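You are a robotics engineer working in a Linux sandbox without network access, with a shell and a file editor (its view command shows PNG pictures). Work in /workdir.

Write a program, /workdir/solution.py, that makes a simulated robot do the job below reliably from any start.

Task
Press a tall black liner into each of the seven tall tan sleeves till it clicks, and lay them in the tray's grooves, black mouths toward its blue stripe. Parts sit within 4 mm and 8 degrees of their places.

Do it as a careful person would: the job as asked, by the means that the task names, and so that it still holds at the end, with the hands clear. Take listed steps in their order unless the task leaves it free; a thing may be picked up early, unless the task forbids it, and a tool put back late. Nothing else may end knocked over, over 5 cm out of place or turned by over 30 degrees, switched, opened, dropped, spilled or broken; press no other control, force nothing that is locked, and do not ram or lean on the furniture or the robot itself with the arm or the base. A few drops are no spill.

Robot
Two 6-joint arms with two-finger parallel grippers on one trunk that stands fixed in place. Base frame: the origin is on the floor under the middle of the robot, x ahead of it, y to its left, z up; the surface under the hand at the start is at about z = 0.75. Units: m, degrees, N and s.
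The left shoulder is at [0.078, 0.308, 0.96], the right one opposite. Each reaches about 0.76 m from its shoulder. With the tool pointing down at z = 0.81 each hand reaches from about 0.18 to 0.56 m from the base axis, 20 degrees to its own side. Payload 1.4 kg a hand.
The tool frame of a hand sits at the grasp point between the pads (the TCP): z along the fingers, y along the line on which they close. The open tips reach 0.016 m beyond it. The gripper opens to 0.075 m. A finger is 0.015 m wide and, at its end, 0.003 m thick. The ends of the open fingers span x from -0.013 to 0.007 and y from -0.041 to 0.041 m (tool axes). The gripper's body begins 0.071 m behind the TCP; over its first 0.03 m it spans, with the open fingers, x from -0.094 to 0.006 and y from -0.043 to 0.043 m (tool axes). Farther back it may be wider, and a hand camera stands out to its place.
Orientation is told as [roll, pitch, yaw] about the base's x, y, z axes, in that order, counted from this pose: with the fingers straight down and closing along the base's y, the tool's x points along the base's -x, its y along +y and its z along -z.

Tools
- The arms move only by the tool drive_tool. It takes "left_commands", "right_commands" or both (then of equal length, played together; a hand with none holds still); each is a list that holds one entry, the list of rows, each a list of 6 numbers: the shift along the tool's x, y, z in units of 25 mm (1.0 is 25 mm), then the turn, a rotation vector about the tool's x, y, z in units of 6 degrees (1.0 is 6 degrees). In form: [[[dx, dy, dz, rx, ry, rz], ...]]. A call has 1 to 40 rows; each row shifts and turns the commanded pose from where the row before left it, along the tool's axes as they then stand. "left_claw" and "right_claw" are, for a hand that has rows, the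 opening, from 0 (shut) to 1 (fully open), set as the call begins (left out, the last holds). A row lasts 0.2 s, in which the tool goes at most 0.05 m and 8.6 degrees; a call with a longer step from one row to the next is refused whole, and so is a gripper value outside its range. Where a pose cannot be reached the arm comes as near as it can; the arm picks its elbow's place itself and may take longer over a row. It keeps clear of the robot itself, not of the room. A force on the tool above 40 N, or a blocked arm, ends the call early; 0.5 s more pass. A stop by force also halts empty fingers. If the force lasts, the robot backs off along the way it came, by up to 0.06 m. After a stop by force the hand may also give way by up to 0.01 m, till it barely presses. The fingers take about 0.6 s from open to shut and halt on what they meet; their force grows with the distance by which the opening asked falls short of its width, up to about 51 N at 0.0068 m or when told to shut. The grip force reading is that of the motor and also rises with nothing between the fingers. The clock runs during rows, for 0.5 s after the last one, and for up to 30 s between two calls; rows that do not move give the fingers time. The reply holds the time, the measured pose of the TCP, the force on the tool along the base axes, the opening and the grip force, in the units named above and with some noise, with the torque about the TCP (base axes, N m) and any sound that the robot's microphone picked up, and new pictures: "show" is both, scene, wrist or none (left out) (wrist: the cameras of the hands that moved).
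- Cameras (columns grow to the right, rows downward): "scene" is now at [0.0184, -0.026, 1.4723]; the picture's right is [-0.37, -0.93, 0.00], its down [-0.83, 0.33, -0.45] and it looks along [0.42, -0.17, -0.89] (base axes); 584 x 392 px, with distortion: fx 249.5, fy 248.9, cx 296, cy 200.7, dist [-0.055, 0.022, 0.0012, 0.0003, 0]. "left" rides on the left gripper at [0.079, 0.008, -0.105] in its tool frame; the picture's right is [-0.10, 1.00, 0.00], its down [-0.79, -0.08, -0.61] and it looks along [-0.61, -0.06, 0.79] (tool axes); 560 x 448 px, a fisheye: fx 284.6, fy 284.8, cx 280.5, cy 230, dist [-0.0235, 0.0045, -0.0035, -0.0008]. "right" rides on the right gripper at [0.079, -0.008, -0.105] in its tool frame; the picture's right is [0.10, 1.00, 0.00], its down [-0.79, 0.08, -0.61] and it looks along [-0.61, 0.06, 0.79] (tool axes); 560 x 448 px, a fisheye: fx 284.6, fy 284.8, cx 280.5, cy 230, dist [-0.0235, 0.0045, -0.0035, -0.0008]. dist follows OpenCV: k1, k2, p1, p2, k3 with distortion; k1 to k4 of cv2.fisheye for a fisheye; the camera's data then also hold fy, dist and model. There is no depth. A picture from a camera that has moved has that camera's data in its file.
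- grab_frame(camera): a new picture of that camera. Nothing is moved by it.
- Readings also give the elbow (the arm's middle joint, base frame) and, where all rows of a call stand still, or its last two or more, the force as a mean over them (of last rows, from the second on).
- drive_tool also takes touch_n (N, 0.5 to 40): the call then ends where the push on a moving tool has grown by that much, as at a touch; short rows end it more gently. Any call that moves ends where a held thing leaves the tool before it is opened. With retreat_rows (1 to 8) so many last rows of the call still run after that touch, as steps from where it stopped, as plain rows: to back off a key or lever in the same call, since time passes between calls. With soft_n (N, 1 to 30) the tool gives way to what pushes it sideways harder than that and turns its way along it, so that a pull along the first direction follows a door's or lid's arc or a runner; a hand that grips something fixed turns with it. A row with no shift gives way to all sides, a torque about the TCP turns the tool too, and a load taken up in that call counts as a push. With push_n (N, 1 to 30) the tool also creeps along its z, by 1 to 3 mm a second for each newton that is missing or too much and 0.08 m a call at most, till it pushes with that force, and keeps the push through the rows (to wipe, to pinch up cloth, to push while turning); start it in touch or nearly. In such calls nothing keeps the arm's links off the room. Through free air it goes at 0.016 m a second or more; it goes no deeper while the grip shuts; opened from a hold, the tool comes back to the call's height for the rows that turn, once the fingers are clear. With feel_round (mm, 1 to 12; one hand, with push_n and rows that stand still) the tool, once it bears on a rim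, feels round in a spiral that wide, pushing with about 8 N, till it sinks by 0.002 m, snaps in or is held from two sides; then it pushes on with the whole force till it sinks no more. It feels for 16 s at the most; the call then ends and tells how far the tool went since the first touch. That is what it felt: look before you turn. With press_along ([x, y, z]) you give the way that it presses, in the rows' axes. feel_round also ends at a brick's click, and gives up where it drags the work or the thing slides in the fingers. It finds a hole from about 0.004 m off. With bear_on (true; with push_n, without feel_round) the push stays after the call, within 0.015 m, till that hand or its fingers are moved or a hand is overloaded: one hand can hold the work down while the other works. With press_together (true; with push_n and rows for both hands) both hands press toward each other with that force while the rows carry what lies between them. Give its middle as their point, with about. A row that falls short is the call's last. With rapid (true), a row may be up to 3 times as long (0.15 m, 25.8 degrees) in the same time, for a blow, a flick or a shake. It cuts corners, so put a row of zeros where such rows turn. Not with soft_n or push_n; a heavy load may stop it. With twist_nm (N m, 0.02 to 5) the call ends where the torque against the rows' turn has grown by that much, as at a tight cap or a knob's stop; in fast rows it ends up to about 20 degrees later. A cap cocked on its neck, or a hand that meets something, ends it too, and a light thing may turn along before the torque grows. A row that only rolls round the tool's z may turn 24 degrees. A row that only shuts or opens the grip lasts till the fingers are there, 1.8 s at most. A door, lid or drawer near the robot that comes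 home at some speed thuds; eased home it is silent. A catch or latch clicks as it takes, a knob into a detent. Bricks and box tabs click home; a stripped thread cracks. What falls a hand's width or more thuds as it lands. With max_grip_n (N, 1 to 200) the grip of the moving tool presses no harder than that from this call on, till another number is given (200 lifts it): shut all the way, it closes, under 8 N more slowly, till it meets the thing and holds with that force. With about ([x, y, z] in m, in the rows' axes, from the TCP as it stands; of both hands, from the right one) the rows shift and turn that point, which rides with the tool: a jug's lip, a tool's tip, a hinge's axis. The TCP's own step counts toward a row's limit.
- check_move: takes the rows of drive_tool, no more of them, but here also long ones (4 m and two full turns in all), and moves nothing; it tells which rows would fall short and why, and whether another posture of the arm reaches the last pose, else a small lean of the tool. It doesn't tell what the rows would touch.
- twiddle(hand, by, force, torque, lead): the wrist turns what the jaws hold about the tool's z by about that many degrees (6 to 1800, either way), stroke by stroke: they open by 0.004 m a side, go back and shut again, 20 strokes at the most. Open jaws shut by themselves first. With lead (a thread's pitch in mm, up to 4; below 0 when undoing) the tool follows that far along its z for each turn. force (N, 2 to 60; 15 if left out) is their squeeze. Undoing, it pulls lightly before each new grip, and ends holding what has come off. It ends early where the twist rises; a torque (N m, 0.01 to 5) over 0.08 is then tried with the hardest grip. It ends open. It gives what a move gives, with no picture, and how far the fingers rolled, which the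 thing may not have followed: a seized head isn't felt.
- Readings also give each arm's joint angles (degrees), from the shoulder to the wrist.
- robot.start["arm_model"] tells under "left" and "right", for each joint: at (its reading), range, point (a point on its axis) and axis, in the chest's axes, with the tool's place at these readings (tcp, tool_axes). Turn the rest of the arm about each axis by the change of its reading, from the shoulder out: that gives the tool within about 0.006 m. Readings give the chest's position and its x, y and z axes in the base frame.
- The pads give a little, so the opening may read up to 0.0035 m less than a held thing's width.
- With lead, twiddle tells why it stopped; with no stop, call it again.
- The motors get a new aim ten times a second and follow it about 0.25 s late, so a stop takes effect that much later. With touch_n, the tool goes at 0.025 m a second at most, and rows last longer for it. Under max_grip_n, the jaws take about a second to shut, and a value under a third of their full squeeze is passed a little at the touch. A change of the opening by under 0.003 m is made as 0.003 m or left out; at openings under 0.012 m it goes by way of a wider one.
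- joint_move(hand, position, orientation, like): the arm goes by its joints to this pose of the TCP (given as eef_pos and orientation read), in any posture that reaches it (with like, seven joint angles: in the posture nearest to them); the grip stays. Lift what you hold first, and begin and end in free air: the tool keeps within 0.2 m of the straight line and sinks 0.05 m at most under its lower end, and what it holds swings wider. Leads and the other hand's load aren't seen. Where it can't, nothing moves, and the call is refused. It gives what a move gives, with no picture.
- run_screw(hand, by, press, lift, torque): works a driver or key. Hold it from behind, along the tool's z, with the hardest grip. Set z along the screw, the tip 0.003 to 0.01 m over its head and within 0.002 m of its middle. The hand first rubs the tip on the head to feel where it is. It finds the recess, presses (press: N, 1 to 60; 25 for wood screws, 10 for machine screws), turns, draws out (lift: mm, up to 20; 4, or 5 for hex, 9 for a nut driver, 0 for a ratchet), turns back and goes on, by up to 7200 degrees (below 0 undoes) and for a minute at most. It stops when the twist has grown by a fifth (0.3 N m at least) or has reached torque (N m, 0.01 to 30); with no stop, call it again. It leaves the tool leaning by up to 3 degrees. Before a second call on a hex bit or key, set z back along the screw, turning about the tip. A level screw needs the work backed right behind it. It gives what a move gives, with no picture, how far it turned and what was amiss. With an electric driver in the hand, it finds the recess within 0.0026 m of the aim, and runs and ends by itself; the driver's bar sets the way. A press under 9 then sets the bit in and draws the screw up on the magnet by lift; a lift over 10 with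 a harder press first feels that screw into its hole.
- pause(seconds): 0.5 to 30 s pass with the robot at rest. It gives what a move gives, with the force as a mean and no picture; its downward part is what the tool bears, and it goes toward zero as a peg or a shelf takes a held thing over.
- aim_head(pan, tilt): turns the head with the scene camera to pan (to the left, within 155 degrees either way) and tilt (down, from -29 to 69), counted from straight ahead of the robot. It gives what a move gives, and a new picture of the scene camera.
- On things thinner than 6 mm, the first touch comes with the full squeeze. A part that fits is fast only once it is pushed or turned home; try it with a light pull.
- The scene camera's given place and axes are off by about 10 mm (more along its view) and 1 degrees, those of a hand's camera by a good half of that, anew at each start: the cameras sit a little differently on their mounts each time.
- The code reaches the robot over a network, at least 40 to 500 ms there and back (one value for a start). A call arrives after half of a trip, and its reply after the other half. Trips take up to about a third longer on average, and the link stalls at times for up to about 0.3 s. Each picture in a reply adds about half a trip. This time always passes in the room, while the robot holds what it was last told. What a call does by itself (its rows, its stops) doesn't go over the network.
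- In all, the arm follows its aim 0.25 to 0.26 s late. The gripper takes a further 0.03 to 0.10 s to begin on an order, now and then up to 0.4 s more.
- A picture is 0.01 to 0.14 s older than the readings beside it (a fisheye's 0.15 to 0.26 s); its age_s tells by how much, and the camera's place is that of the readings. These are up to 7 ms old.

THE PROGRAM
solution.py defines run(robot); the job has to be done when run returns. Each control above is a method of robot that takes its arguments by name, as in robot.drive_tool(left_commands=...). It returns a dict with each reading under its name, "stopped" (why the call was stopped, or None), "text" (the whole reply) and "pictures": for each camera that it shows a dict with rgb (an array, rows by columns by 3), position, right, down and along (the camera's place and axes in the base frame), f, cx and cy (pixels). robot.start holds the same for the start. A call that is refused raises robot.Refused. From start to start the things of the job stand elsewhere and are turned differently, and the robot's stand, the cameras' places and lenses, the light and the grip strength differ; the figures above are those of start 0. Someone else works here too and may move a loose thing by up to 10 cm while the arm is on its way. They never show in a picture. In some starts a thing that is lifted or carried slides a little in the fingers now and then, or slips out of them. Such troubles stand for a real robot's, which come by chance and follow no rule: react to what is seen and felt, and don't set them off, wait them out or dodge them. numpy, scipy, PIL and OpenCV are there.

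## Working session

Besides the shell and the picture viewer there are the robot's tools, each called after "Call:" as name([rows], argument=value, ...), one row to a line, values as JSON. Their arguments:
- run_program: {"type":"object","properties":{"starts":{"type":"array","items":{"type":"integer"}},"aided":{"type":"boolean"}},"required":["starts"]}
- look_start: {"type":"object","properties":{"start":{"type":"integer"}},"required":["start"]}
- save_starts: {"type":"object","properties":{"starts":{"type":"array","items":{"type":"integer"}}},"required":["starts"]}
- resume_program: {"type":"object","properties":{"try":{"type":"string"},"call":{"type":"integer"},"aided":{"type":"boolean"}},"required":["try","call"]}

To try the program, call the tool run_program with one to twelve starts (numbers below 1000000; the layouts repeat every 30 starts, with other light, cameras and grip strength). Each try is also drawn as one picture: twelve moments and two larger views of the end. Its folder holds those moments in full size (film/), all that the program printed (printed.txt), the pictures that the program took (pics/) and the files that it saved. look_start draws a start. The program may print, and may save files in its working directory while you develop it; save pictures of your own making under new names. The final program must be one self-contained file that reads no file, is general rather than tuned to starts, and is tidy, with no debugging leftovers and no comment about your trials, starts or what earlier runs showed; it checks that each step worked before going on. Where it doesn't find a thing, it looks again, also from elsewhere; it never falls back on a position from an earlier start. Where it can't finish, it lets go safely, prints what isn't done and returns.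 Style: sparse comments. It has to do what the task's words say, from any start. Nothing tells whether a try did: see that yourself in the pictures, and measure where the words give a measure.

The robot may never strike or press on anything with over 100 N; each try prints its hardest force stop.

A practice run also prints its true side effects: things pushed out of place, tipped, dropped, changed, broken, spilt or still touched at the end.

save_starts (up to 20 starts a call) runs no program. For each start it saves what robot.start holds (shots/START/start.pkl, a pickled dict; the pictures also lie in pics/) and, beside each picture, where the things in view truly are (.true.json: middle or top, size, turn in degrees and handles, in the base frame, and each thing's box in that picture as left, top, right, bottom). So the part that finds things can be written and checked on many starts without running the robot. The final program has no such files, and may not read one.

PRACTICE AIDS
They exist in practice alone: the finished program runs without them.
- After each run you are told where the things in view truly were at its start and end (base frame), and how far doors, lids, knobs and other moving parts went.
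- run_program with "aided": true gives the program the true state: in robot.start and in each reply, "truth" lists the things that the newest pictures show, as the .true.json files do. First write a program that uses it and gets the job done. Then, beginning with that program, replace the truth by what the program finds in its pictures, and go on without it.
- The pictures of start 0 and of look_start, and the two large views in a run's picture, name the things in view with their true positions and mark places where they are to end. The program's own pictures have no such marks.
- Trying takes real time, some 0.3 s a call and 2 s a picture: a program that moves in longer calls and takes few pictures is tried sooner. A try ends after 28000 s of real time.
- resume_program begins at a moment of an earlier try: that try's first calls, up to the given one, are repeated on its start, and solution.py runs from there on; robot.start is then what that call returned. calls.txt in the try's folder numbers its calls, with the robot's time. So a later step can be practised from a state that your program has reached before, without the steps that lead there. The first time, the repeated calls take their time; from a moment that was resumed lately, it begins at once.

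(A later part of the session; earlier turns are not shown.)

```bash
cd /workdir; cat src/m2_parts.py src/m3_room.py
```

```text
# ---------------------------------------------------------------- the parts

class Shape:
    """A solid of revolution. Stations are (place along the axis toward the mouth, radius) in mm.
    Lying on the table, its middle is at the height bed and its axis rises by rake."""

    def __init__(self, name, closed_end, sides, mouth, waist, bed=11.5, rake=0):
        self.name, self.waist, self.bed, self.rake = name, waist / 1000, bed / 1000, rake
        self.ends, self.sides = np.array([closed_end, mouth]) / 1000, np.array(sides) / 1000
        self.half, self.radius = self.ends[1, 0], self.ends[1, 1]

    def outline(self, centre, axis, eye):
        """The points of the silhouette as seen from eye, with their tangents and outward directions."""
        ahead = (eye - centre) @ axis
        aside = eye - centre - ahead * axis
        away, toward = norm(aside), unit(aside)
        s, r = np.tile(self.sides, (2, 1)).T
        angle = np.repeat([-1, 1], len(self.sides)) * np.arccos(np.minimum(r / away, 1))
        ring = (np.arange(14) + 0.5) * np.pi / 7
        for end in self.ends:
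            s, r, angle = np.r_[s, np.full(14, end[0])], np.r_[r, np.full(14, end[1])], np.r_[angle, ring]
        radial = np.cos(angle)[:, None] * toward + np.sin(angle)[:, None] * np.cross(axis, toward)
        on_end = np.abs(s) > self.half - 0.002
        facing = np.cos(angle) * away - r
        shown = np.where(on_end, np.sign(s * (ahead - s)) * facing < -0.25 * away, away > 1.5 * r)
        tangents = np.where(on_end[:, None], np.cross(axis, radial), axis)
        points = centre + s[:, None] * axis + r[:, None] * radial
        rays = unit(eye - points)
        normal = unit(np.cross(rays, tangents))
        outward = normal * np.sign(dot(normal, radial + (on_end * np.sign(s))[:, None] * axis))[:, None]
        if abs(ahead) > self.half:
            lid, size = self.ends[int(ahead > 0)]
            through = points + rays * ((lid - s) / (rays @ axis))[:, None] + 0.0003 * outward
            shown &= (s == lid) | (norm(through - centre - lid * axis) > size + 0.0001)
        return points[shown], tangents[shown], outward[shown]

    def likeness(self, view):
        if self is LINER:
            level = np.median(view.light[view.free > 0])
            return np.clip(2.4 - 4 * view.light / level, 0, 1) * np.clip(2.6 + 7 * view.warmth / (view.light + 10), 0, 1)
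        return np.clip(4 * view.warmth / (view.red + 20) - 0.7, 0, 1)

    def resting(self, place, axis, floor):
        """A part that stands or lies at this place."""
        if abs(axis[2]) > 0.7:
            return Part(self, np.r_[place[:2], floor + self.half], UP * np.sign(axis[2]))
        return Part(self, np.r_[place[:2], floor + self.bed], unit(axis * [1, 1, 0]) + self.rake * UP)


BAMBOO = np.array([(-25, 11.5), (-19, 11.1), (-13, 10.9), (-7, 10.85), (-1, 11.1), (12, 11.25), (17, 11), (23, 11.5)])
SLEEVE = Shape('sleeve', (-28.8, 11.2), BAMBOO, (29, 11.5), 11.2)
LINER = Shape('liner', (-27.3, 8.6), [(s, 9.5) for s in range(-23, 20, 6)], (27.3, 11.3), 9.5, 10.5, 0.036)
CASE = Shape('case', (-30.3, 11.2), BAMBOO - [1.5, 0], (30.3, 11.3), 11.2)
COLLAR = 0.003

FREE = np.array([0.02, 0.02, 0.004, 0.15, 0.15, 0.5])
RESTING = np.array([0.02, 0.02, 0.0004, 0.02, 0.02, 0.5])


class Part:
    """axis points to the mouth; sureness tells how plainly the pictures have shown which end that is."""

    def __init__(self, shape, centre, axis, in_hand=False, sureness=1):
        self.shape, self.centre, self.axis = shape, np.array(centre, float), unit(axis)
        self.in_hand, self.sureness, self.failures = in_hand, sureness, 0

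    def moved(self, T):
        return Part(self.shape, turned(T, self.centre) + T[:3, 3], turned(T, self.axis), self.in_hand, self.sureness)

    def at(self, along):
        return self.centre + np.multiply.outer(along, self.axis)

    def stands(self):
        return abs(self.axis[2]) > 0.7

    def hull(self, margin=0):
        ring = carried(frame_of(self.axis), (self.shape.radius + margin) * heading(np.arange(12) * np.pi / 6))
        return np.vstack([self.at(s * (self.shape.half + margin)) + ring for s in (-1, 1)])

    def distance(self, points):
        d = points - self.centre
        along = d @ self.axis
        return outside(np.abs(along) - self.shape.half, np.sqrt(np.abs(dot(d, d) - along ** 2)) - self.shape.radius)

    def marks(self, view, reach, hidden):
        """The outline's points, which are in view, which have an edge near, its pixel, and the normals."""
        points, tangents, outward = self.shape.outline(self.centre, self.axis, view.T[:3, 3])
        at, normal = view.across(points, tangents, outward)
        mask = view.unmasked if self.in_hand else view.free
        seen, found, pixel = view.edges(view.dark if self.shape is LINER else view.warmth, at, normal, reach, 4, mask)
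        if self.shape is CASE:
            black = (points - self.centre) @ self.axis > CASE.half - COLLAR
            _, found[black], pixel[black] = view.edges(view.dark, at[black], normal[black], reach, 4, mask)
        seen &= ~hidden(view, points)
        return points, seen, found & seen, pixel, normal

    def fit(self, views, hidden, doubt=FREE, axes=np.eye(3), reaches=(0.005, 0.003, 0.0015)):
        """Fits the silhouettes. doubt tells how far it may shift along and turn about the given axes.
        Gives the share of the outline that is in view and the share of that which lies on edges."""
        before, x = self.moved(np.eye(4)), np.zeros(6)

        def motion(x):
            R = rot(x[..., 3:] @ axes.T)
            return pose(R, before.centre + x[..., :3] @ axes.T - turned(R, before.centre))

        scales = [v.focal[0] / norm(v.T[:3, 3] - self.centre) for v in views]
        for reach in reaches:
            marks = [self.marks(v, max(2, round(reach * s)), hidden) for v, s in zip(views, scales)]
            undo = inverse(motion(x))

            def misfit(x):
                return np.hstack([dot(v.pixels(carried(motion(x) @ undo, points[found])) - pixel[found], normal[found])
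                                  / max(1, reach * s / 2)
                                  for v, s, (points, _, found, pixel, normal) in zip(views, scales, marks)])
            for _ in range(2):
                H, g = linearised(misfit, x, 0.7)
                x = x - np.linalg.solve(H + np.diag(doubt ** -2), g + x / doubt ** 2)
            after = before.moved(motion(x))
            self.centre, self.axis = after.centre, after.axis
        return self.agreement(views, hidden)

    def agreement(self, views, hidden):
        in_view, seen, good = 0, np.zeros(2), np.zeros(2)
        for view in views:
            points, visible, found, pixel, _ = self.marks(view, 3, hidden)
            tolerance = 0.7 + 0.0004 * view.focal[0] / norm(view.T[:3, 3] - self.centre)
            on_end = (np.abs((points - self.centre) @ self.axis) > self.shape.half - 0.002).astype(int)
            in_view = max(in_view, visible.mean())
            np.add.at(seen, on_end, visible)
            np.add.at(good, on_end, found & (norm(pixel - view.pixels(points)) < tolerance))
        return in_view, min(good.sum() / max(seen.sum(), 1), (good[1] + 1) / (seen[1] + 1) + 0.25)

    def refit(self, views, hidden, doubt, nudges, axes=np.eye(3)):
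        """Like fit, but where that fails it begins anew from each nudge. Leaves the part alone if none helps."""
        results = []
        for x in np.vstack([np.zeros(6), nudges]):
            trial = Part(self.shape, self.centre + axes @ x[:3], rot(axes @ x[3:]) @ self.axis, self.in_hand)
            in_view, share = trial.fit(views, hidden, doubt, axes, (0.004, 0.0025, 0.0012))
            results.append((share * min(1, in_view / 0.4) - 0.05 * x.any(), in_view, share, trial))
            if results[-1][0] > 0.8:
                break
        _, in_view, share, best = max(results, key=lambda result: result[0])
        if in_view > 0.25 and share > 0.6:
            self.centre, self.axis = best.centre, best.axis
            return True
        return False

    def end_votes(self, view, hidden, end):
        """Numbers above 0 where this end looks like the mouth, below 0 where it doesn't."""
        shape, face = self.shape, self.at(end * self.shape.half)
        to_eye = unit(view.T[:3, 3] - face)
        sideways, facing = unit(np.cross(self.axis, to_eye)), end * self.axis @ to_eye
        back = np.cross(sideways, self.axis)
        mask = view.unmasked if self.in_hand else view.free

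        def shown(image, points):
            lifted = points + 0.002 * to_eye
            clear = (view.values(mask, points) > 0.99).all() and not hidden(view, lifted).any()
            return view.values(image, points) if clear else np.full(len(points), np.nan)

        if shape is LINER:
            for side in (-1, 1):
                ear = self.at(end * 0.0264) + np.outer([0.007, 0.0105, 0.015], side * sideways)
                inner, middle, outer = shown(view.light, ear)
                if outer > inner + 15:
                    yield (0.45 - np.clip((middle - inner) / (outer - inner), 0, 1)) * 3
        elif shape is CASE:
            spots = face + (0.011 if facing < 0.3 else 0.005) * back - (facing < 0.3) * 0.001 * end * self.axis
            tip, wall = shown(view.warmth, np.array([spots, self.centre + shape.waist * back]))
            if wall > 20 and facing > -0.3:
                yield np.clip(1.8 - 4 * tip / wall, -1, 1)
        elif facing > 0.35:
            rim = face + 0.0103 * (heading(np.arange(8) * np.pi / 4) @ np.array([sideways, back, UP]))
            bore = shown(view.red, face + np.outer([-0.004, 0, 0.004], back)).min()
            wall = shown(view.red, rim if self.stands() else self.at(end * np.array([0.01, 0.02])) + shape.waist * UP)
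            if np.isfinite(bore + wall.sum()):
                yield np.clip(((0.9 if self.stands() else 0.5) - bore / np.median(wall)) * 6, -1, 1)

    def mouthiness(self, views, hidden):
        """Above 0 if the pictures show the mouth where it is taken to be, below 0 if at the other end."""
        votes = [end * vote for view in views for end in (-1, 1) for vote in self.end_votes(view, hidden, end)]
        return np.sum(votes) / (len(votes) + 0.5)

    def orient(self, views, hidden):
        self.sureness = self.mouthiness(views, hidden)
        if self.sureness < 0:
            self.axis, self.sureness = -self.axis, -self.sureness


def outside(*gaps):
    """Signed distance from a box or a cylinder, given the distances beyond its faces."""
    return np.sqrt(sum(np.maximum(g, 0) ** 2 for g in gaps)) + np.minimum(np.maximum.reduce(gaps), 0)


# ---------------------------------------------------------------- the room

CELL, CORNER = 0.003, np.array([0.12, -0.75])
CELLS = CORNER + CELL * np.moveaxis(np.mgrid[:240, :460], 0, -1)
STAND_FRONT, STAND_TOP = 0.166, 0.86
DISH_FLOOR, GROOVE_FLOOR, NEST_FLOOR = TABLE + 0.004, TABLE + 0.004, TABLE + 0.008


def level(z):
    return np.dstack([CELLS, np.broadcast_to(z, CELLS.shape[:2])])


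def on_map(image, points):
    uv = (points[..., :2] - CORNER)[..., ::-1] / CELL
    return sample(image, np.clip(uv, 0, np.array(image.shape[::-1]) - 1))


def distances(mask):
    """Signed distance from the edge of a region of the map."""
    inner, outer = (cv2.distanceTransform(m.astype(np.uint8), cv2.DIST_L2, 5) for m in (mask, ~mask))
    return np.minimum(outer - inner, 1000) * CELL


def opened(mask, size):
    return cv2.morphologyEx(mask.astype(np.uint8), cv2.MORPH_OPEN, np.ones((size, size), np.uint8)) > 0


def oblong(half_x, half_y, yaw, rim):
    """A template that is positive within a rectangle and negative on a rim around it."""
    size = int((np.hypot(half_x, half_y) + 1.5 * rim) / CELL)
    xy = CELL * np.moveaxis(np.mgrid[-size:size + 1, -size:size + 1], 0, -1) @ about(UP, yaw)[:2, :2]
    gap = np.max(np.abs(xy) - [half_x, half_y], -1)
    inner, outer = (gap < 0) & (gap > -2 * rim), (gap > CELL / 2) & (gap < rim)
    return (inner / inner.sum() - outer / outer.sum()).astype(np.float32)


def matches(image, half_x, half_y, yaws, rim):
    scores = np.array([cv2.filter2D(image.astype(np.float32), -1, oblong(half_x, half_y, yaw, rim)) for yaw in yaws])
    return scores.max(0), yaws[scores.argmax(0)]


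def peaks(score, least):
    found = np.argwhere((score > least) & (score >= cv2.dilate(score, np.ones((7, 7), np.uint8))))
    return sorted(map(tuple, found), key=lambda cell: -score[cell])[:25]


class Room:
    """What stands on the table. dish is the grey tray that the sleeves come on."""

    def __init__(self):
        self.tray, self.rack, self.nest = self.fixtures = fixtures()
        self.dish = Fixture((0.12, 0.085), 0.016, [])
        self.parts, self.cases = [], 0
        self.mat = np.zeros(CELLS.shape[:2], np.float32)
        self.clutter = [(distances(CELLS[..., 0] > 0.58), 0.28)]

    def boxes(self, skip=()):
        for fixture in self.fixtures:
            if fixture.where is not None and fixture not in skip:
                yield fixture.frame(), np.r_[fixture.half, 0]
        if self.dish.where is not None:
            for k, side in ((0, -1), (0, 1), (1, -1), (1, 1)):
                half = np.r_[self.dish.half, 0]
                middle, half[k] = side * (half[k] - 0.003) * np.eye(3)[k], 0.004
                yield self.dish.frame() @ pose(p=middle), half
            yield shifted(self.dish.frame(), (DISH_FLOOR - self.dish.top) * UP), np.r_[self.dish.half, 0]

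    def distance(self, points, skip=(), clutter=True):
        """From the nearest thing, the robot's stand and the table included."""
        flat = points.reshape(-1, 3)
        d = np.minimum(flat[:, 2] - TABLE, outside(flat[:, 0] - STAND_FRONT - 0.002, flat[:, 2] - STAND_TOP))
        for image, height in self.clutter if clutter else ():
            d = np.minimum(d, outside(on_map(image, flat), flat[:, 2] - TABLE - height))
        low = flat[:, 2] < TABLE + 0.17
        near, least = flat[low], d[low]
        if len(near):
            lo, hi = near.min(0), near.max(0)
            for T, half in self.boxes(skip):
                x, y, z = carried(inverse(T), near).T
                least = np.minimum(least, outside(np.abs(x) - half[0], np.abs(y) - half[1], z))
            for part in self.parts:
                if part not in skip and np.all((part.centre > lo - 0.08) & (part.centre < hi + 0.08)):
                    least = np.minimum(least, part.distance(near))
        d[low] = least
        return d.reshape(points.shape[:-1])

    def hider(self, *skip):
        """A test for the points that things other than these hide from a view."""
        def hidden(view, points):
            steps = np.r_[0.004:0.03:0.005, 0.03:0.125:0.01][:, None, None]
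            return self.distance(points + steps * unit(view.T[:3, 3] - points), skip, False).min(0) < 0.0005
        return hidden

    def within(self, fixture, points, margin=0):
        if fixture.where is None:
            return np.zeros(points.shape[:-1], bool)
        local = turned(inverse(fixture.frame()), points - fixture.frame()[:3, 3])
        return np.all(np.abs(local[..., :2]) < fixture.half + margin, -1)

    def floor(self, points):
        z = np.where(self.within(self.dish, points), DISH_FLOOR, TABLE)
        z = np.where(self.within(self.rack, points), self.rack.top, z)
        z = np.where(self.within(self.nest, points, -0.02), NEST_FLOOR, z)
        return np.where(self.within(self.tray, points), GROOVE_FLOOR, z)

    def space(self, points):
        """How far points lie within the free mat and away from the parts."""
        return np.min([on_map(self.mat, points)] + [part.distance(points) for part in self.parts], 0)

    def cover(self, view, things):
        """Which pixels show the table around these things."""
        mask = view.free.copy()
        for thing in things:
            if isinstance(thing, Part):
                view.fill(mask, thing.hull(0.0025), 0)
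            elif thing.where is not None:
                rim = thing.points[thing.outline] + 0.004 * thing.outward[thing.outline]
                view.fill(mask, carried(thing.frame(), np.vstack([rim, rim - (thing.top - TABLE) * UP])), 0)
        return mask

    def matted(self, views, z, things):
        """For each cell of the map, how many views show it and how many of them show the blue or green mat."""
        seen, mat = 0, 0
        for view in views:
            uv = view.pixels(level(z))
            rgb, clear = sample(view.rgb, uv), sample(self.cover(view, things), uv) > 0.99
            seen = seen + clear
            mat = mat + (clear & (rgb[..., 0] + 6 < 0.8 * np.max(rgb[..., 1:], -1)))
        return seen, mat

    def find_dish(self, views):
        seen, mat = self.matted(views, TABLE + 0.012, self.fixtures)
        solid = np.where(seen > 0, mat < 0.2 * seen, 0.3)
        score, yaw = matches(solid, *self.dish.half, np.arange(0, 180, 2) * DEG, 0.012)
        best = np.unravel_index(np.argmax(score), score.shape)
        self.dish.where = np.r_[CELLS[best], yaw[best]] if score[best] > 0.55 else None

    def chart(self, views):
        """Maps the free mat and the clutter: what is broad is taken to be tall."""
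        seen, mat = self.matted(views, TABLE, [*self.fixtures, self.dish, *self.parts])
        vacated = np.any([part.distance(level(part.centre[2])) < 0.012 for part in self.parts], 0)
        self.mat = distances(~opened((mat > 0) | vacated & (self.floor(level(TABLE)) == TABLE), 2))
        other = (seen >= 2) & (mat == 0) & (CELLS[..., 0] > 0.21)
        tall = opened(other, 13) | opened((mat == 0) & (CELLS[..., 0] > 0.56), 35)
        self.clutter = [(distances(tall), 0.28), (distances(opened(other, 3)), 0.014)]

    def fused(self, views, shape, z):
        total, seen = 0, 0
        for view in views:
            points = level(z)
            uv = view.pixels(points)
            weight = (sample(view.free, uv) > 0.99) * np.maximum(unit(view.T[:3, 3] - points)[..., 2] - 0.3, 0)
            total, seen = total + weight * sample(shape.likeness(view), uv), seen + weight
        return (total / np.maximum(seen, 0.1)) ** 2

    def guesses(self, views, shape):
        floor = self.floor(level(TABLE))
        lying = floor + shape.bed
        score, yaw = matches(self.fused(views, shape, lying), shape.half, shape.waist, np.arange(0, 180, 10) * DEG, 0.008)
        for cell in peaks(score, 0.3):
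            yield Part(shape, np.r_[CELLS[cell], lying[cell]], heading(yaw[cell]))
        column = np.minimum(*(self.fused(views, shape, floor + shape.half + dz) for dz in (-0.018, 0.018)))
        for cell in peaks(matches(column, 0.009, 0.009, np.zeros(1), 0.008)[0], 0.35):
            yield Part(shape, np.r_[CELLS[cell], floor[cell] + shape.half], UP)

    def measure(self, part, views):
        """Fits a part freely, then as if it stood or lay flat if that does as well. Gives the share that fits."""
        hidden, reaches = self.hider(part), (0.003, 0.0015)
        in_view, share = part.fit(views, hidden, FREE if len(views) > 1 else RESTING, reaches=reaches)
        flat = part.shape.resting(part.centre, part.axis, self.floor(part.centre))
        flat_share = flat.fit(views, hidden, RESTING, reaches=reaches)[1]
        if flat_share > share - 0.07:
            part.centre, part.axis, share = flat.centre, flat.axis, flat_share
        return share if in_view > 0.3 else 0

    def seek(self, views, shape):
        """Parts of this shape that the views show and that aren't known yet, the best first."""
        fits = []
        for part in self.guesses(views, shape):
            chosen = best_views(views, part)
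            if chosen and self.is_new(part):
                in_view, share = part.fit(chosen, self.hider(), FREE if len(chosen) > 2 else RESTING)
                if in_view > 0.5 and share > 0.5:
                    fits.append((share, part, chosen))
        for _, part, chosen in sorted(fits, key=lambda fit: -fit[0]):
            if self.is_new(part):
                yield part, chosen

    def take_stock(self, views, held):
        """Checks the known parts against the views and seeks the others. Tells whether all are accounted for."""
        def count(*shapes):
            return sum(part.shape in shapes for part in self.parts) + (held in shapes)

        self.find_dish(views)
        for part in list(self.parts):
            chosen = best_views(views, part)
            if chosen and part.agreement(chosen, self.hider(part))[0] > 0.5 and self.measure(part, chosen) < 0.65:
                self.parts.remove(part)
        for shape in (SLEEVE, LINER):
            for part, chosen in self.seek(views, shape):
                if count(shape, CASE) >= WANTED:
                    break
                if shape is SLEEVE and count(CASE) < self.cases:
                    part = self.as_case(part, chosen) or part
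                part.orient(chosen, self.hider())
                if self.measure(part, chosen) > 0.7:
                    self.parts.append(part)
        self.chart(views)
        return count(SLEEVE, CASE) == count(LINER, CASE) == WANTED

    def as_case(self, sleeve, views):
        """The case that this tan thing is, if it has a black collar."""
        trials = [Part(CASE, sleeve.at(end * COLLAR / 2), end * sleeve.axis) for end in (-1, 1)]
        collars = [np.mean([vote for view in views for vote in case.end_votes(view, self.hider(), 1)] or [0])
                   for case in trials]
        return trials[np.argmax(collars)] if max(collars) > 0.2 else None

    def is_new(self, part):
        return all(other.distance(part.at(np.array([-0.015, 0, 0.015]))).min() > 0.002 for other in self.parts)


def best_views(views, part, count=5):
    box = part.at(np.linspace(-0.03, 0.03, 5))
    showing = [v for v in views if v.sees(box).mean() > 0.5 and norm(v.T[:3, 3] - part.centre) < 0.6]
    return sorted(showing, key=lambda v: norm(v.T[:3, 3] - part.centre) / v.sees(box).mean())[:count]
```

```bash
cd /workdir; cat src/m4_arm.py src/m5_look.py
```

```text
# ---------------------------------------------------------------- moving an arm

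JAW = 0.075
HOVER = 0.045
BACKLASH = np.array([0.17, 0.32, 0.17, 0.17, 0.35, 0.1]) * DEG


def finger_points():
    """Points on one finger's surface, y counted from its inner face."""
    rows = []
    for z in (16, 12, 8, 4, 0, -5, -10, -17, -24, -31, -40, -50, -62):
        back = np.interp(-z, [-16, 0, 30, 38, 45, 50], [-4, -19, -46, -62, -80, -96])
        thick = np.interp(-z, [-16, 0, 10, 20, 30, 55], [3, 5.7, 7.5, 11, 16, 25])
        rows += [(x, thick, z) for x in np.linspace(back, 7, int(np.ceil((7 - back) / 13)) + 1)] + [(back, 0, z), (7, 0, z)]
    return np.array(rows) / 1000


FINGER = finger_points()
HOUSING = np.vstack([np.c_[grid([-88, -58, -28, 2], [-37, -12, 12, 37], [-72, -84]), np.full(32, 9)],
                     [[-83, y, -97, 15] for y in (-15, 15)], [[-44, 0, z, 34] for z in (-110, -138, -166)],
                     [[x, 0, -115, 12] for x in (5, 25, 45, 65)]]) / 1000


def rest_rows(count):
    return [[0.0] * 6] * count


class Arm(ArmModel):
    """held is the part between the fingers, in the tool's frame, and width the opening with which it was taken."""

    def __init__(self, robot, side, room, sounds):
        super().__init__(robot.start, side)
        self.robot, self.room, self.sounds, self.reply = robot, room, sounds, robot.start
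        self.other, self.held, self.width = None, None, 0
        self.slack, self.lag = np.zeros((2, 6))

    def joints(self):
        q, rest = self.readings(self.reply)
        return backward(forward(q) @ rest)[0]

    def opening(self):
        return self.reply[self.side + '_opening']

    def tool(self):
        q, rest = self.readings(self.reply)
        return self.true_pose(q + self.slack) @ rest

    def links(self, q):
        """Spheres round the arm above the hand."""
        elbow, pitch, wrist, _ = chain(q + self.bent(q, self.errors))
        ends = np.stack([0 * elbow, elbow, pitch, wrist[..., :3, 3]], -2)
        centres = np.array([np.interp(np.r_[0.4:2:0.17, 2, 2.5], range(4), w) for w in np.eye(4)]).T @ ends
        return carried(self.shoulder @ twist(self.errors[:6]), centres), np.full(centres.shape[-2], 0.045)

    def hand(self, opening):
        """Spheres round the hand, in the tool's frame; the fingertips get the least margin."""
        fingers = np.vstack([on_finger(FINGER, opening, side) for side in (-1, 1)])
        lens = self.mount()[:3, 3] - 0.004 * self.mount()[:3, 2]
        return np.vstack([fingers, HOUSING[:, :3], lens]), np.r_[0.0016 - 0.04 * fingers[:, 2], HOUSING[:, 3], 0.021]

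    def bulk(self):
        """A few large spheres round the whole arm as it stands."""
        centres, radii = self.links(self.joints())
        hand = np.array([[0, 0, -5, 45], [-15, 0, -55, 62], [-65, 0, -70, 60], [-44, 0, -125, 42], [-44, 0, -170, 42],
                         [30, 0, -115, 22], [60, 0, -115, 22], [86, 0, -114, 26]]) / 1000
        return np.vstack([centres, carried(self.tool(), hand[:, :3])]), np.r_[radii, hand[:, 3]]

    def pieces(self):
        """Convex sets of points that cover the arm as it stands."""
        ball = unit(grid(*[[-1, 0.01, 1]] * 3))
        housing = grid([-0.097, 0.011], [-0.046, 0.046], [-0.063, -0.095])
        centres, radii = self.bulk()
        far = norm(centres - self.tool()[:3, 3]) > 0.11
        return ([carried(self.tool(), piece) for piece in [*finger_pieces(self.opening()), housing]]
                + [centre + radius * ball for centre, radius in zip(centres[far], radii[far])])

    def gaps(self, q, opening, skip=(), load=None, other=True):
        """For each posture, how far each sphere of the arm is from touching something."""
        points, radii = self.hand(opening)
        if load:
            points = np.vstack([points, load.at(np.linspace(-1, 1, 5) * (load.shape.half - 0.008))])
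            radii = np.r_[radii, np.full(5, 0.012)]
        hand, (links, thick) = carried(self.true_pose(q), points), self.links(q)
        spheres = np.concatenate([hand, links], -2)
        gaps = self.room.distance(spheres, skip)
        as_read = carried(self.shoulder @ forward(q), points)
        pedestal = outside(np.hypot(hand[..., 0] - 0.06, np.abs(hand[..., 1]) - 0.3) - 0.06, hand[..., 2] - 1.01)
        stand = outside(as_read[..., 0] - STAND_FRONT, as_read[..., 2] - STAND_TOP)
        gaps[..., :len(points)] = np.minimum(gaps[..., :len(points)], np.minimum(stand - 0.002, pedestal))
        if other:
            centres, sizes = self.other.bulk()
            coarse = spheres[..., ::3, :]
            gaps[..., ::3] = np.minimum(gaps[..., ::3], np.min(norm(coarse[..., None, :] - centres) - sizes, -1) - 0.01)
        return gaps - np.r_[radii, thick]

    def strain(self, T):
        """Joint angles for tool poses, and a cost that grows toward the limits of the arm."""
        q, spare = self.joints_for(T)
        room = np.minimum(q - LOWEST, HIGHEST - q) - np.array([2, 2, 2, 2.5, 8, 3]) * DEG
        cost = 0.5 * np.exp(-np.maximum(room, 0) / (6 * DEG)).sum(-1) + np.exp(-np.maximum(spare, 0) / 0.012)
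        return q, np.where((room.min(-1) > 0) & (spare > 0.005), cost, np.inf)

    def appraise(self, T, opening, skip=(), rise=HOVER):
        """What it costs to take up these tool poses from above; infinite where that can't be done."""
        q, cost = self.strain(T)
        cost = (cost + self.strain(shifted(T, rise * UP))[1]) / 2
        corners = carried(T, np.array([[-0.096, 0, -0.05], [0.086, 0, -0.114], [-0.044, 0, -0.166]]))
        ok = np.isfinite(cost) & (corners[..., 2].min(-1) > TABLE + 0.005)
        gaps = self.gaps(q[ok], opening, skip, other=False)
        crowding = np.exp(-np.maximum(gaps, 0) / 0.003).sum(-1)
        cost[ok] += np.where(gaps.min(-1, initial=1) > 0, 0.3 * np.log1p(crowding) + 0.3 * crowding.clip(0, 50) ** 0.5, np.inf)
        return np.where(ok, cost, np.inf)

    def call(self, rows, claw=None, **options):
        if claw is not None:
            options[self.side + '_claw'] = float(np.clip(claw / JAW, 0, 1))
        self.reply = self.other.reply = self.robot.drive_tool(**{self.side + '_commands': [rows]}, **options)
        self.sounds.update(str(self.reply.get('heard', '')).replace(',', ' ').split())
        for arm in (self, self.other):
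            if arm.held and arm.opening() < arm.width - 0.006:
                name, arm.held = arm.held.shape.name, None
                raise Trouble(f'the {name} slipped out of the {arm.side} hand')
        if self.reply['stopped']:
            raise Trouble(f'the {self.side} arm was stopped: {self.reply["stopped"]}')

    def run(self, poses, rest=0, show='none', **options):
        """Moves the commanded pose by the steps between these poses."""
        steps = inverse(poses[:-1]) @ poses[1:]
        rows = np.c_[steps[:, :3, 3] / 0.025, rotvec(steps[:, :3, :3]) / (6 * DEG)].tolist() + rest_rows(rest)
        for k in range(0, len(rows), 40):
            self.call(rows[k:k + 40], show=show if k + 40 >= len(rows) else 'none', **options)

    def follow(self, way, pace=1.0, **options):
        """Runs through joint angles, easing in and out and making up for the joints' play."""
        way = np.vstack([self.joints(), way])
        fine = np.linspace(0, len(way) - 1, 16 * len(way))
        dense = np.stack([np.interp(fine, range(len(way)), w) for w in way.T], 1)
        steps = inverse(forward(dense[:-1])) @ forward(dense[1:])
        effort = np.r_[0, np.cumsum(np.maximum(norm(steps[:, :3, 3]) / 0.04, norm(rotvec(steps[:, :3, :3])) / (7.5 * DEG)))]
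        count = int(np.ceil(1.6 * effort[-1] / pace + 1e-6))
        marks = effort[-1] * (1 - np.cos(np.pi * np.arange(1, count + 1) / count)) / 2
        aims = np.stack([np.interp(np.r_[0, marks], effort, d) for d in dense.T], 1)
        lags = [self.lag]
        for step in np.diff(aims, axis=0):
            lags.append(np.clip(lags[-1] + step, -BACKLASH, BACKLASH))
        self.lag = lags[-1]
        self.run(forward(aims + lags), **options)

    def line(self, T, pace=0.5, **options):
        poses = between(self.tool(), T, np.linspace(0, 1, 6)[1:])
        self.follow(self.joints_for(poses)[0] - self.slack, pace, **options)

    def off(self, T):
        return T[:3, 3] - self.tool()[:3, 3]

    def route(self, goal, opening, rng):
        """Joint angles that lead to the goal clear of everything."""
        start = self.joints()

        def raised(q, rise):
            return np.clip(self.joints_for(shifted(self.true_pose(q), rise * UP))[0], LOWEST + 0.02, HIGHEST - 0.02)

        def judge(way):
            way = np.array([start, *way, goal])
            length = norm(np.diff(way, axis=0) * [0.45, 0.4, 0.3, 0.2, 0.15, 0.08])
            marks, covered = np.linspace(0, length.sum(), int(length.sum() / 0.012) + 3), np.r_[0, np.cumsum(length)]
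            gap = self.gaps(np.stack([np.interp(marks, covered, w) for w in way.T], 1), opening, load=self.held).min(-1)
            wanted = np.minimum(0.02, np.minimum(gap[0] + 0.25 * marks, gap[-1] + 0.25 * marks[::-1]))
            if gap.min() < min(0.002, gap[0] - 0.001, gap[-1] - 0.001):
                return np.inf, 1
            lack = np.maximum(wanted - gap - 0.002, 0).max()
            return length.sum() + 60 * lack, lack

        ways = [[]] + [[raised(start, a), raised(goal, b)] for a, b in ((0.03, 0.03), (0.06, 0.06), (0.11, 0.11))]
        best = np.inf, None
        for k in range(60):
            if k < len(ways):
                way = ways[k]
            else:
                middle = (start + goal) / 2 + rng.normal([0, -0.3, 0, 0, 0, 0], 0.25)
                way = [raised(start, rng.uniform(0.01, 0.1)), np.clip(middle, LOWEST + 0.1, HIGHEST - 0.1),
                       raised(goal, rng.uniform(0.01, 0.1))]
            cost, lack = judge(way)
            if cost < best[0]:
                best = cost, way
            if lack < 0.001 or (k > 15 and best[1] is not None):
                break
        if best[1] is None:
            raise Trouble(f'no clear way for the {self.side} arm')
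        return [*best[1], goal]


# ---------------------------------------------------------------- looking around

BENCH = grid(np.arange(0.17, 0.72, 0.06), np.arange(-0.54, 0.37, 0.06), [TABLE])


class Team:
    """Both arms, the room and the ways to keep the picture of it true."""

    def __init__(self, robot):
        self.rng = np.random.default_rng(0)
        self.room, self.sounds = Room(), set()
        self.right, self.left = self.arms = [Arm(robot, side, self.room, self.sounds) for side in ('right', 'left')]
        self.right.other, self.left.other = self.left, self.right
        self.calibration = Calibration(self.arms, self.room)

    def move(self, arm, q, claw=None, pace=1.0, look=False):
        arm.slack = np.zeros(6)
        way = arm.route(q, max(arm.opening(), claw or 0), self.rng)
        arm.follow(way, pace, claw=claw, **({'rest': 2, 'show': 'wrist'} if look else {}))

    def park(self, arm):
        q = np.array([25 * arm.sign, -12, 8, 78, 0, 0]) * DEG
        if norm(arm.joints() - q) > 0.15:
            self.move(arm, q)

    def travel(self, arm, q, **options):
        self.park(arm.other)
        self.move(arm, q, **options)

    def picture(self, arm):
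        if arm.side not in arm.reply['pictures']:
            arm.call(rest_rows(2), show='wrist')
        loads = [a.held.moved(a.tool()).hull(0.0015) for a in self.arms if a.held]
        view = View(arm, arm.reply, arm.other.pieces(), loads)
        arm.reply = dict(arm.reply, pictures={})
        return view

    def look(self, arm):
        """Takes a picture and corrects the arm's and the fixtures' places by it."""
        view, calibration = self.picture(arm), self.calibration
        for fixture in calibration.known():
            slots = calibration.slots(fixture)
            calibration.covariance[slots, slots] += fixture.loose * np.array([0.0003, 0.0003, 0.001]) ** 2
        frames = {f: f.frame() for f in calibration.known()}
        riders = [part for part in self.room.parts if self.room.within(self.room.tray, part.centre)]
        lost = [f for f in calibration.locate(view) if not calibration.find(f, view)]
        calibration.solve([view], keep=True)
        arm.slack = view.slack
        view.changed = lost + [f for f, T in frames.items() if np.abs((f.frame() - T)[:3] * [0.1, 0.1, 0, 1]).max() > 0.004]
        for part in riders:
            ridden = part.moved(self.room.tray.frame() @ inverse(frames[self.room.tray]))
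            part.centre, part.axis = ridden.centre, ridden.axis
        note('look', arm.side, {self.room.fixtures.index(f): int(m[0].sum()) for f, m in view.marks.items()}, view.slack / DEG, 'lost' * len(lost))
        return view

    def in_sight(self, arm, q, points):
        """How well the camera shows each point from each posture, from 0 to 1."""
        tool = arm.true_pose(q)
        eye = carried(tool, arm.mount()[None, :3, 3])
        x, y, z = np.moveaxis(carried(inverse(tool), points) - arm.mount()[:3, 3], -1, 0)
        far = norm(points - eye)
        rays = eye - points
        inside = (x < 0.1 * z) & (x > -0.55 * z) & (np.abs(y) < 0.68 * far)
        inside &= points[:, 0] + rays[..., 0] / rays[..., 2] * (STAND_TOP - TABLE) > STAND_FRONT
        return inside * np.clip((rays[..., 2] / far - 0.45) * 4, 0, 1) * np.minimum(0.3 / far, 1)

    def vantage(self, arm, points, weights, curiosity=0):
        """A posture, clear of everything, from which the camera shows the weighted points."""
        low, high = np.array([[-70, -25, -55, -10, -50, -105], [35, 65, 45, 83, 50, 105]]) * DEG
        q = self.rng.uniform(low, high, (12000, 6)) * [arm.sign, 1, 1, 1, 1, 1]
        tool = arm.true_pose(q)
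        q = q[(tool[:, 2, 2] < -0.55) & (tool[:, 2, 3] > TABLE + 0.11) & (tool[:, 2, 3] < TABLE + 0.33)]
        gain = self.in_sight(arm, q, points) @ weights / np.sum(weights)
        gain -= 0.03 * norm((q - arm.joints()) * [1.5, 1, 1, 0.7, 0.7, 0.5])
        if curiosity:
            corners = [carried(f.frame(), grid(*np.outer(f.half, [-1, 1]), [0])) for f in self.calibration.known()]
            held = self.in_sight(arm, q, np.vstack(corners)).clip(0, 0.5).mean(-1) * 2
            q, gain = q[held > 0.5], (gain + 0.3 * held)[held > 0.5]
            doubt = self.calibration.doubt(arm, q)
            gain += curiosity * (np.log(doubt) - 2 * np.log(np.maximum(doubt, 0.012)))
        for some in np.array_split(q[np.argsort(-gain)][:600], 12):
            clear = arm.gaps(some, JAW, load=arm.held, other=False).min(-1, initial=1) > 0.035
            if clear.any():
                return some[clear][0]
        raise Trouble(f'no place for the {arm.side} arm to look from')

    def calibrate(self):
        """Learns the arms' errors from a round of pictures, and gives these."""
        calibration, views, seen = self.calibration, [], np.zeros(len(BENCH))
        for arm in self.arms:
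            error = inverse(arm.nominal_mount) @ calibration.find_fingers(View(arm, arm.reply))
            arm.errors[12:18] = np.r_[error[:3, 3], rotvec(error[:3, :3])]
        for arm in self.arms:
            count = 0
            for _ in range(20):
                lacking = [f for f in self.room.fixtures if f.where is None]
                if count >= 8 and not lacking:
                    break
                weights = 0.35 ** seen
                if lacking:
                    weights = (weights + 0.08) * (np.abs(BENCH[:, 1] + 0.08) < 0.3) * (BENCH[:, 0] < 0.57)
                q = self.vantage(arm, BENCH, weights, 0 if lacking else 0.25)
                self.travel(arm, q, claw=JAW if count < 2 else 0.055, look=True)
                view = self.picture(arm)
                seen += self.in_sight(arm, q, BENCH)
                if count < 3:
                    calibration.find_fingers(view)
                for fixture in calibration.locate(view, views):
                    calibration.find(fixture, view, views)
                for fixture in lacking:
                    if view.marks or not calibration.known() and fixture.loose:
                        calibration.find(fixture, view, views, (1,) if view.marks else (0.88, 1, 1.12))
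                if view.marks:
                    views.append(view)
                    count += 1
            else:
                raise Trouble('the tray, the rack and the nest could not be made out')
        for view in views:
            result = calibration.mark(view, 2, calibration.known())
            calibration.mark(view, 3, [f for f, (_, share) in result.items() if share > 0.7])
        calibration.solve(views, keep=True)
        calibration.pin()
        return views
```

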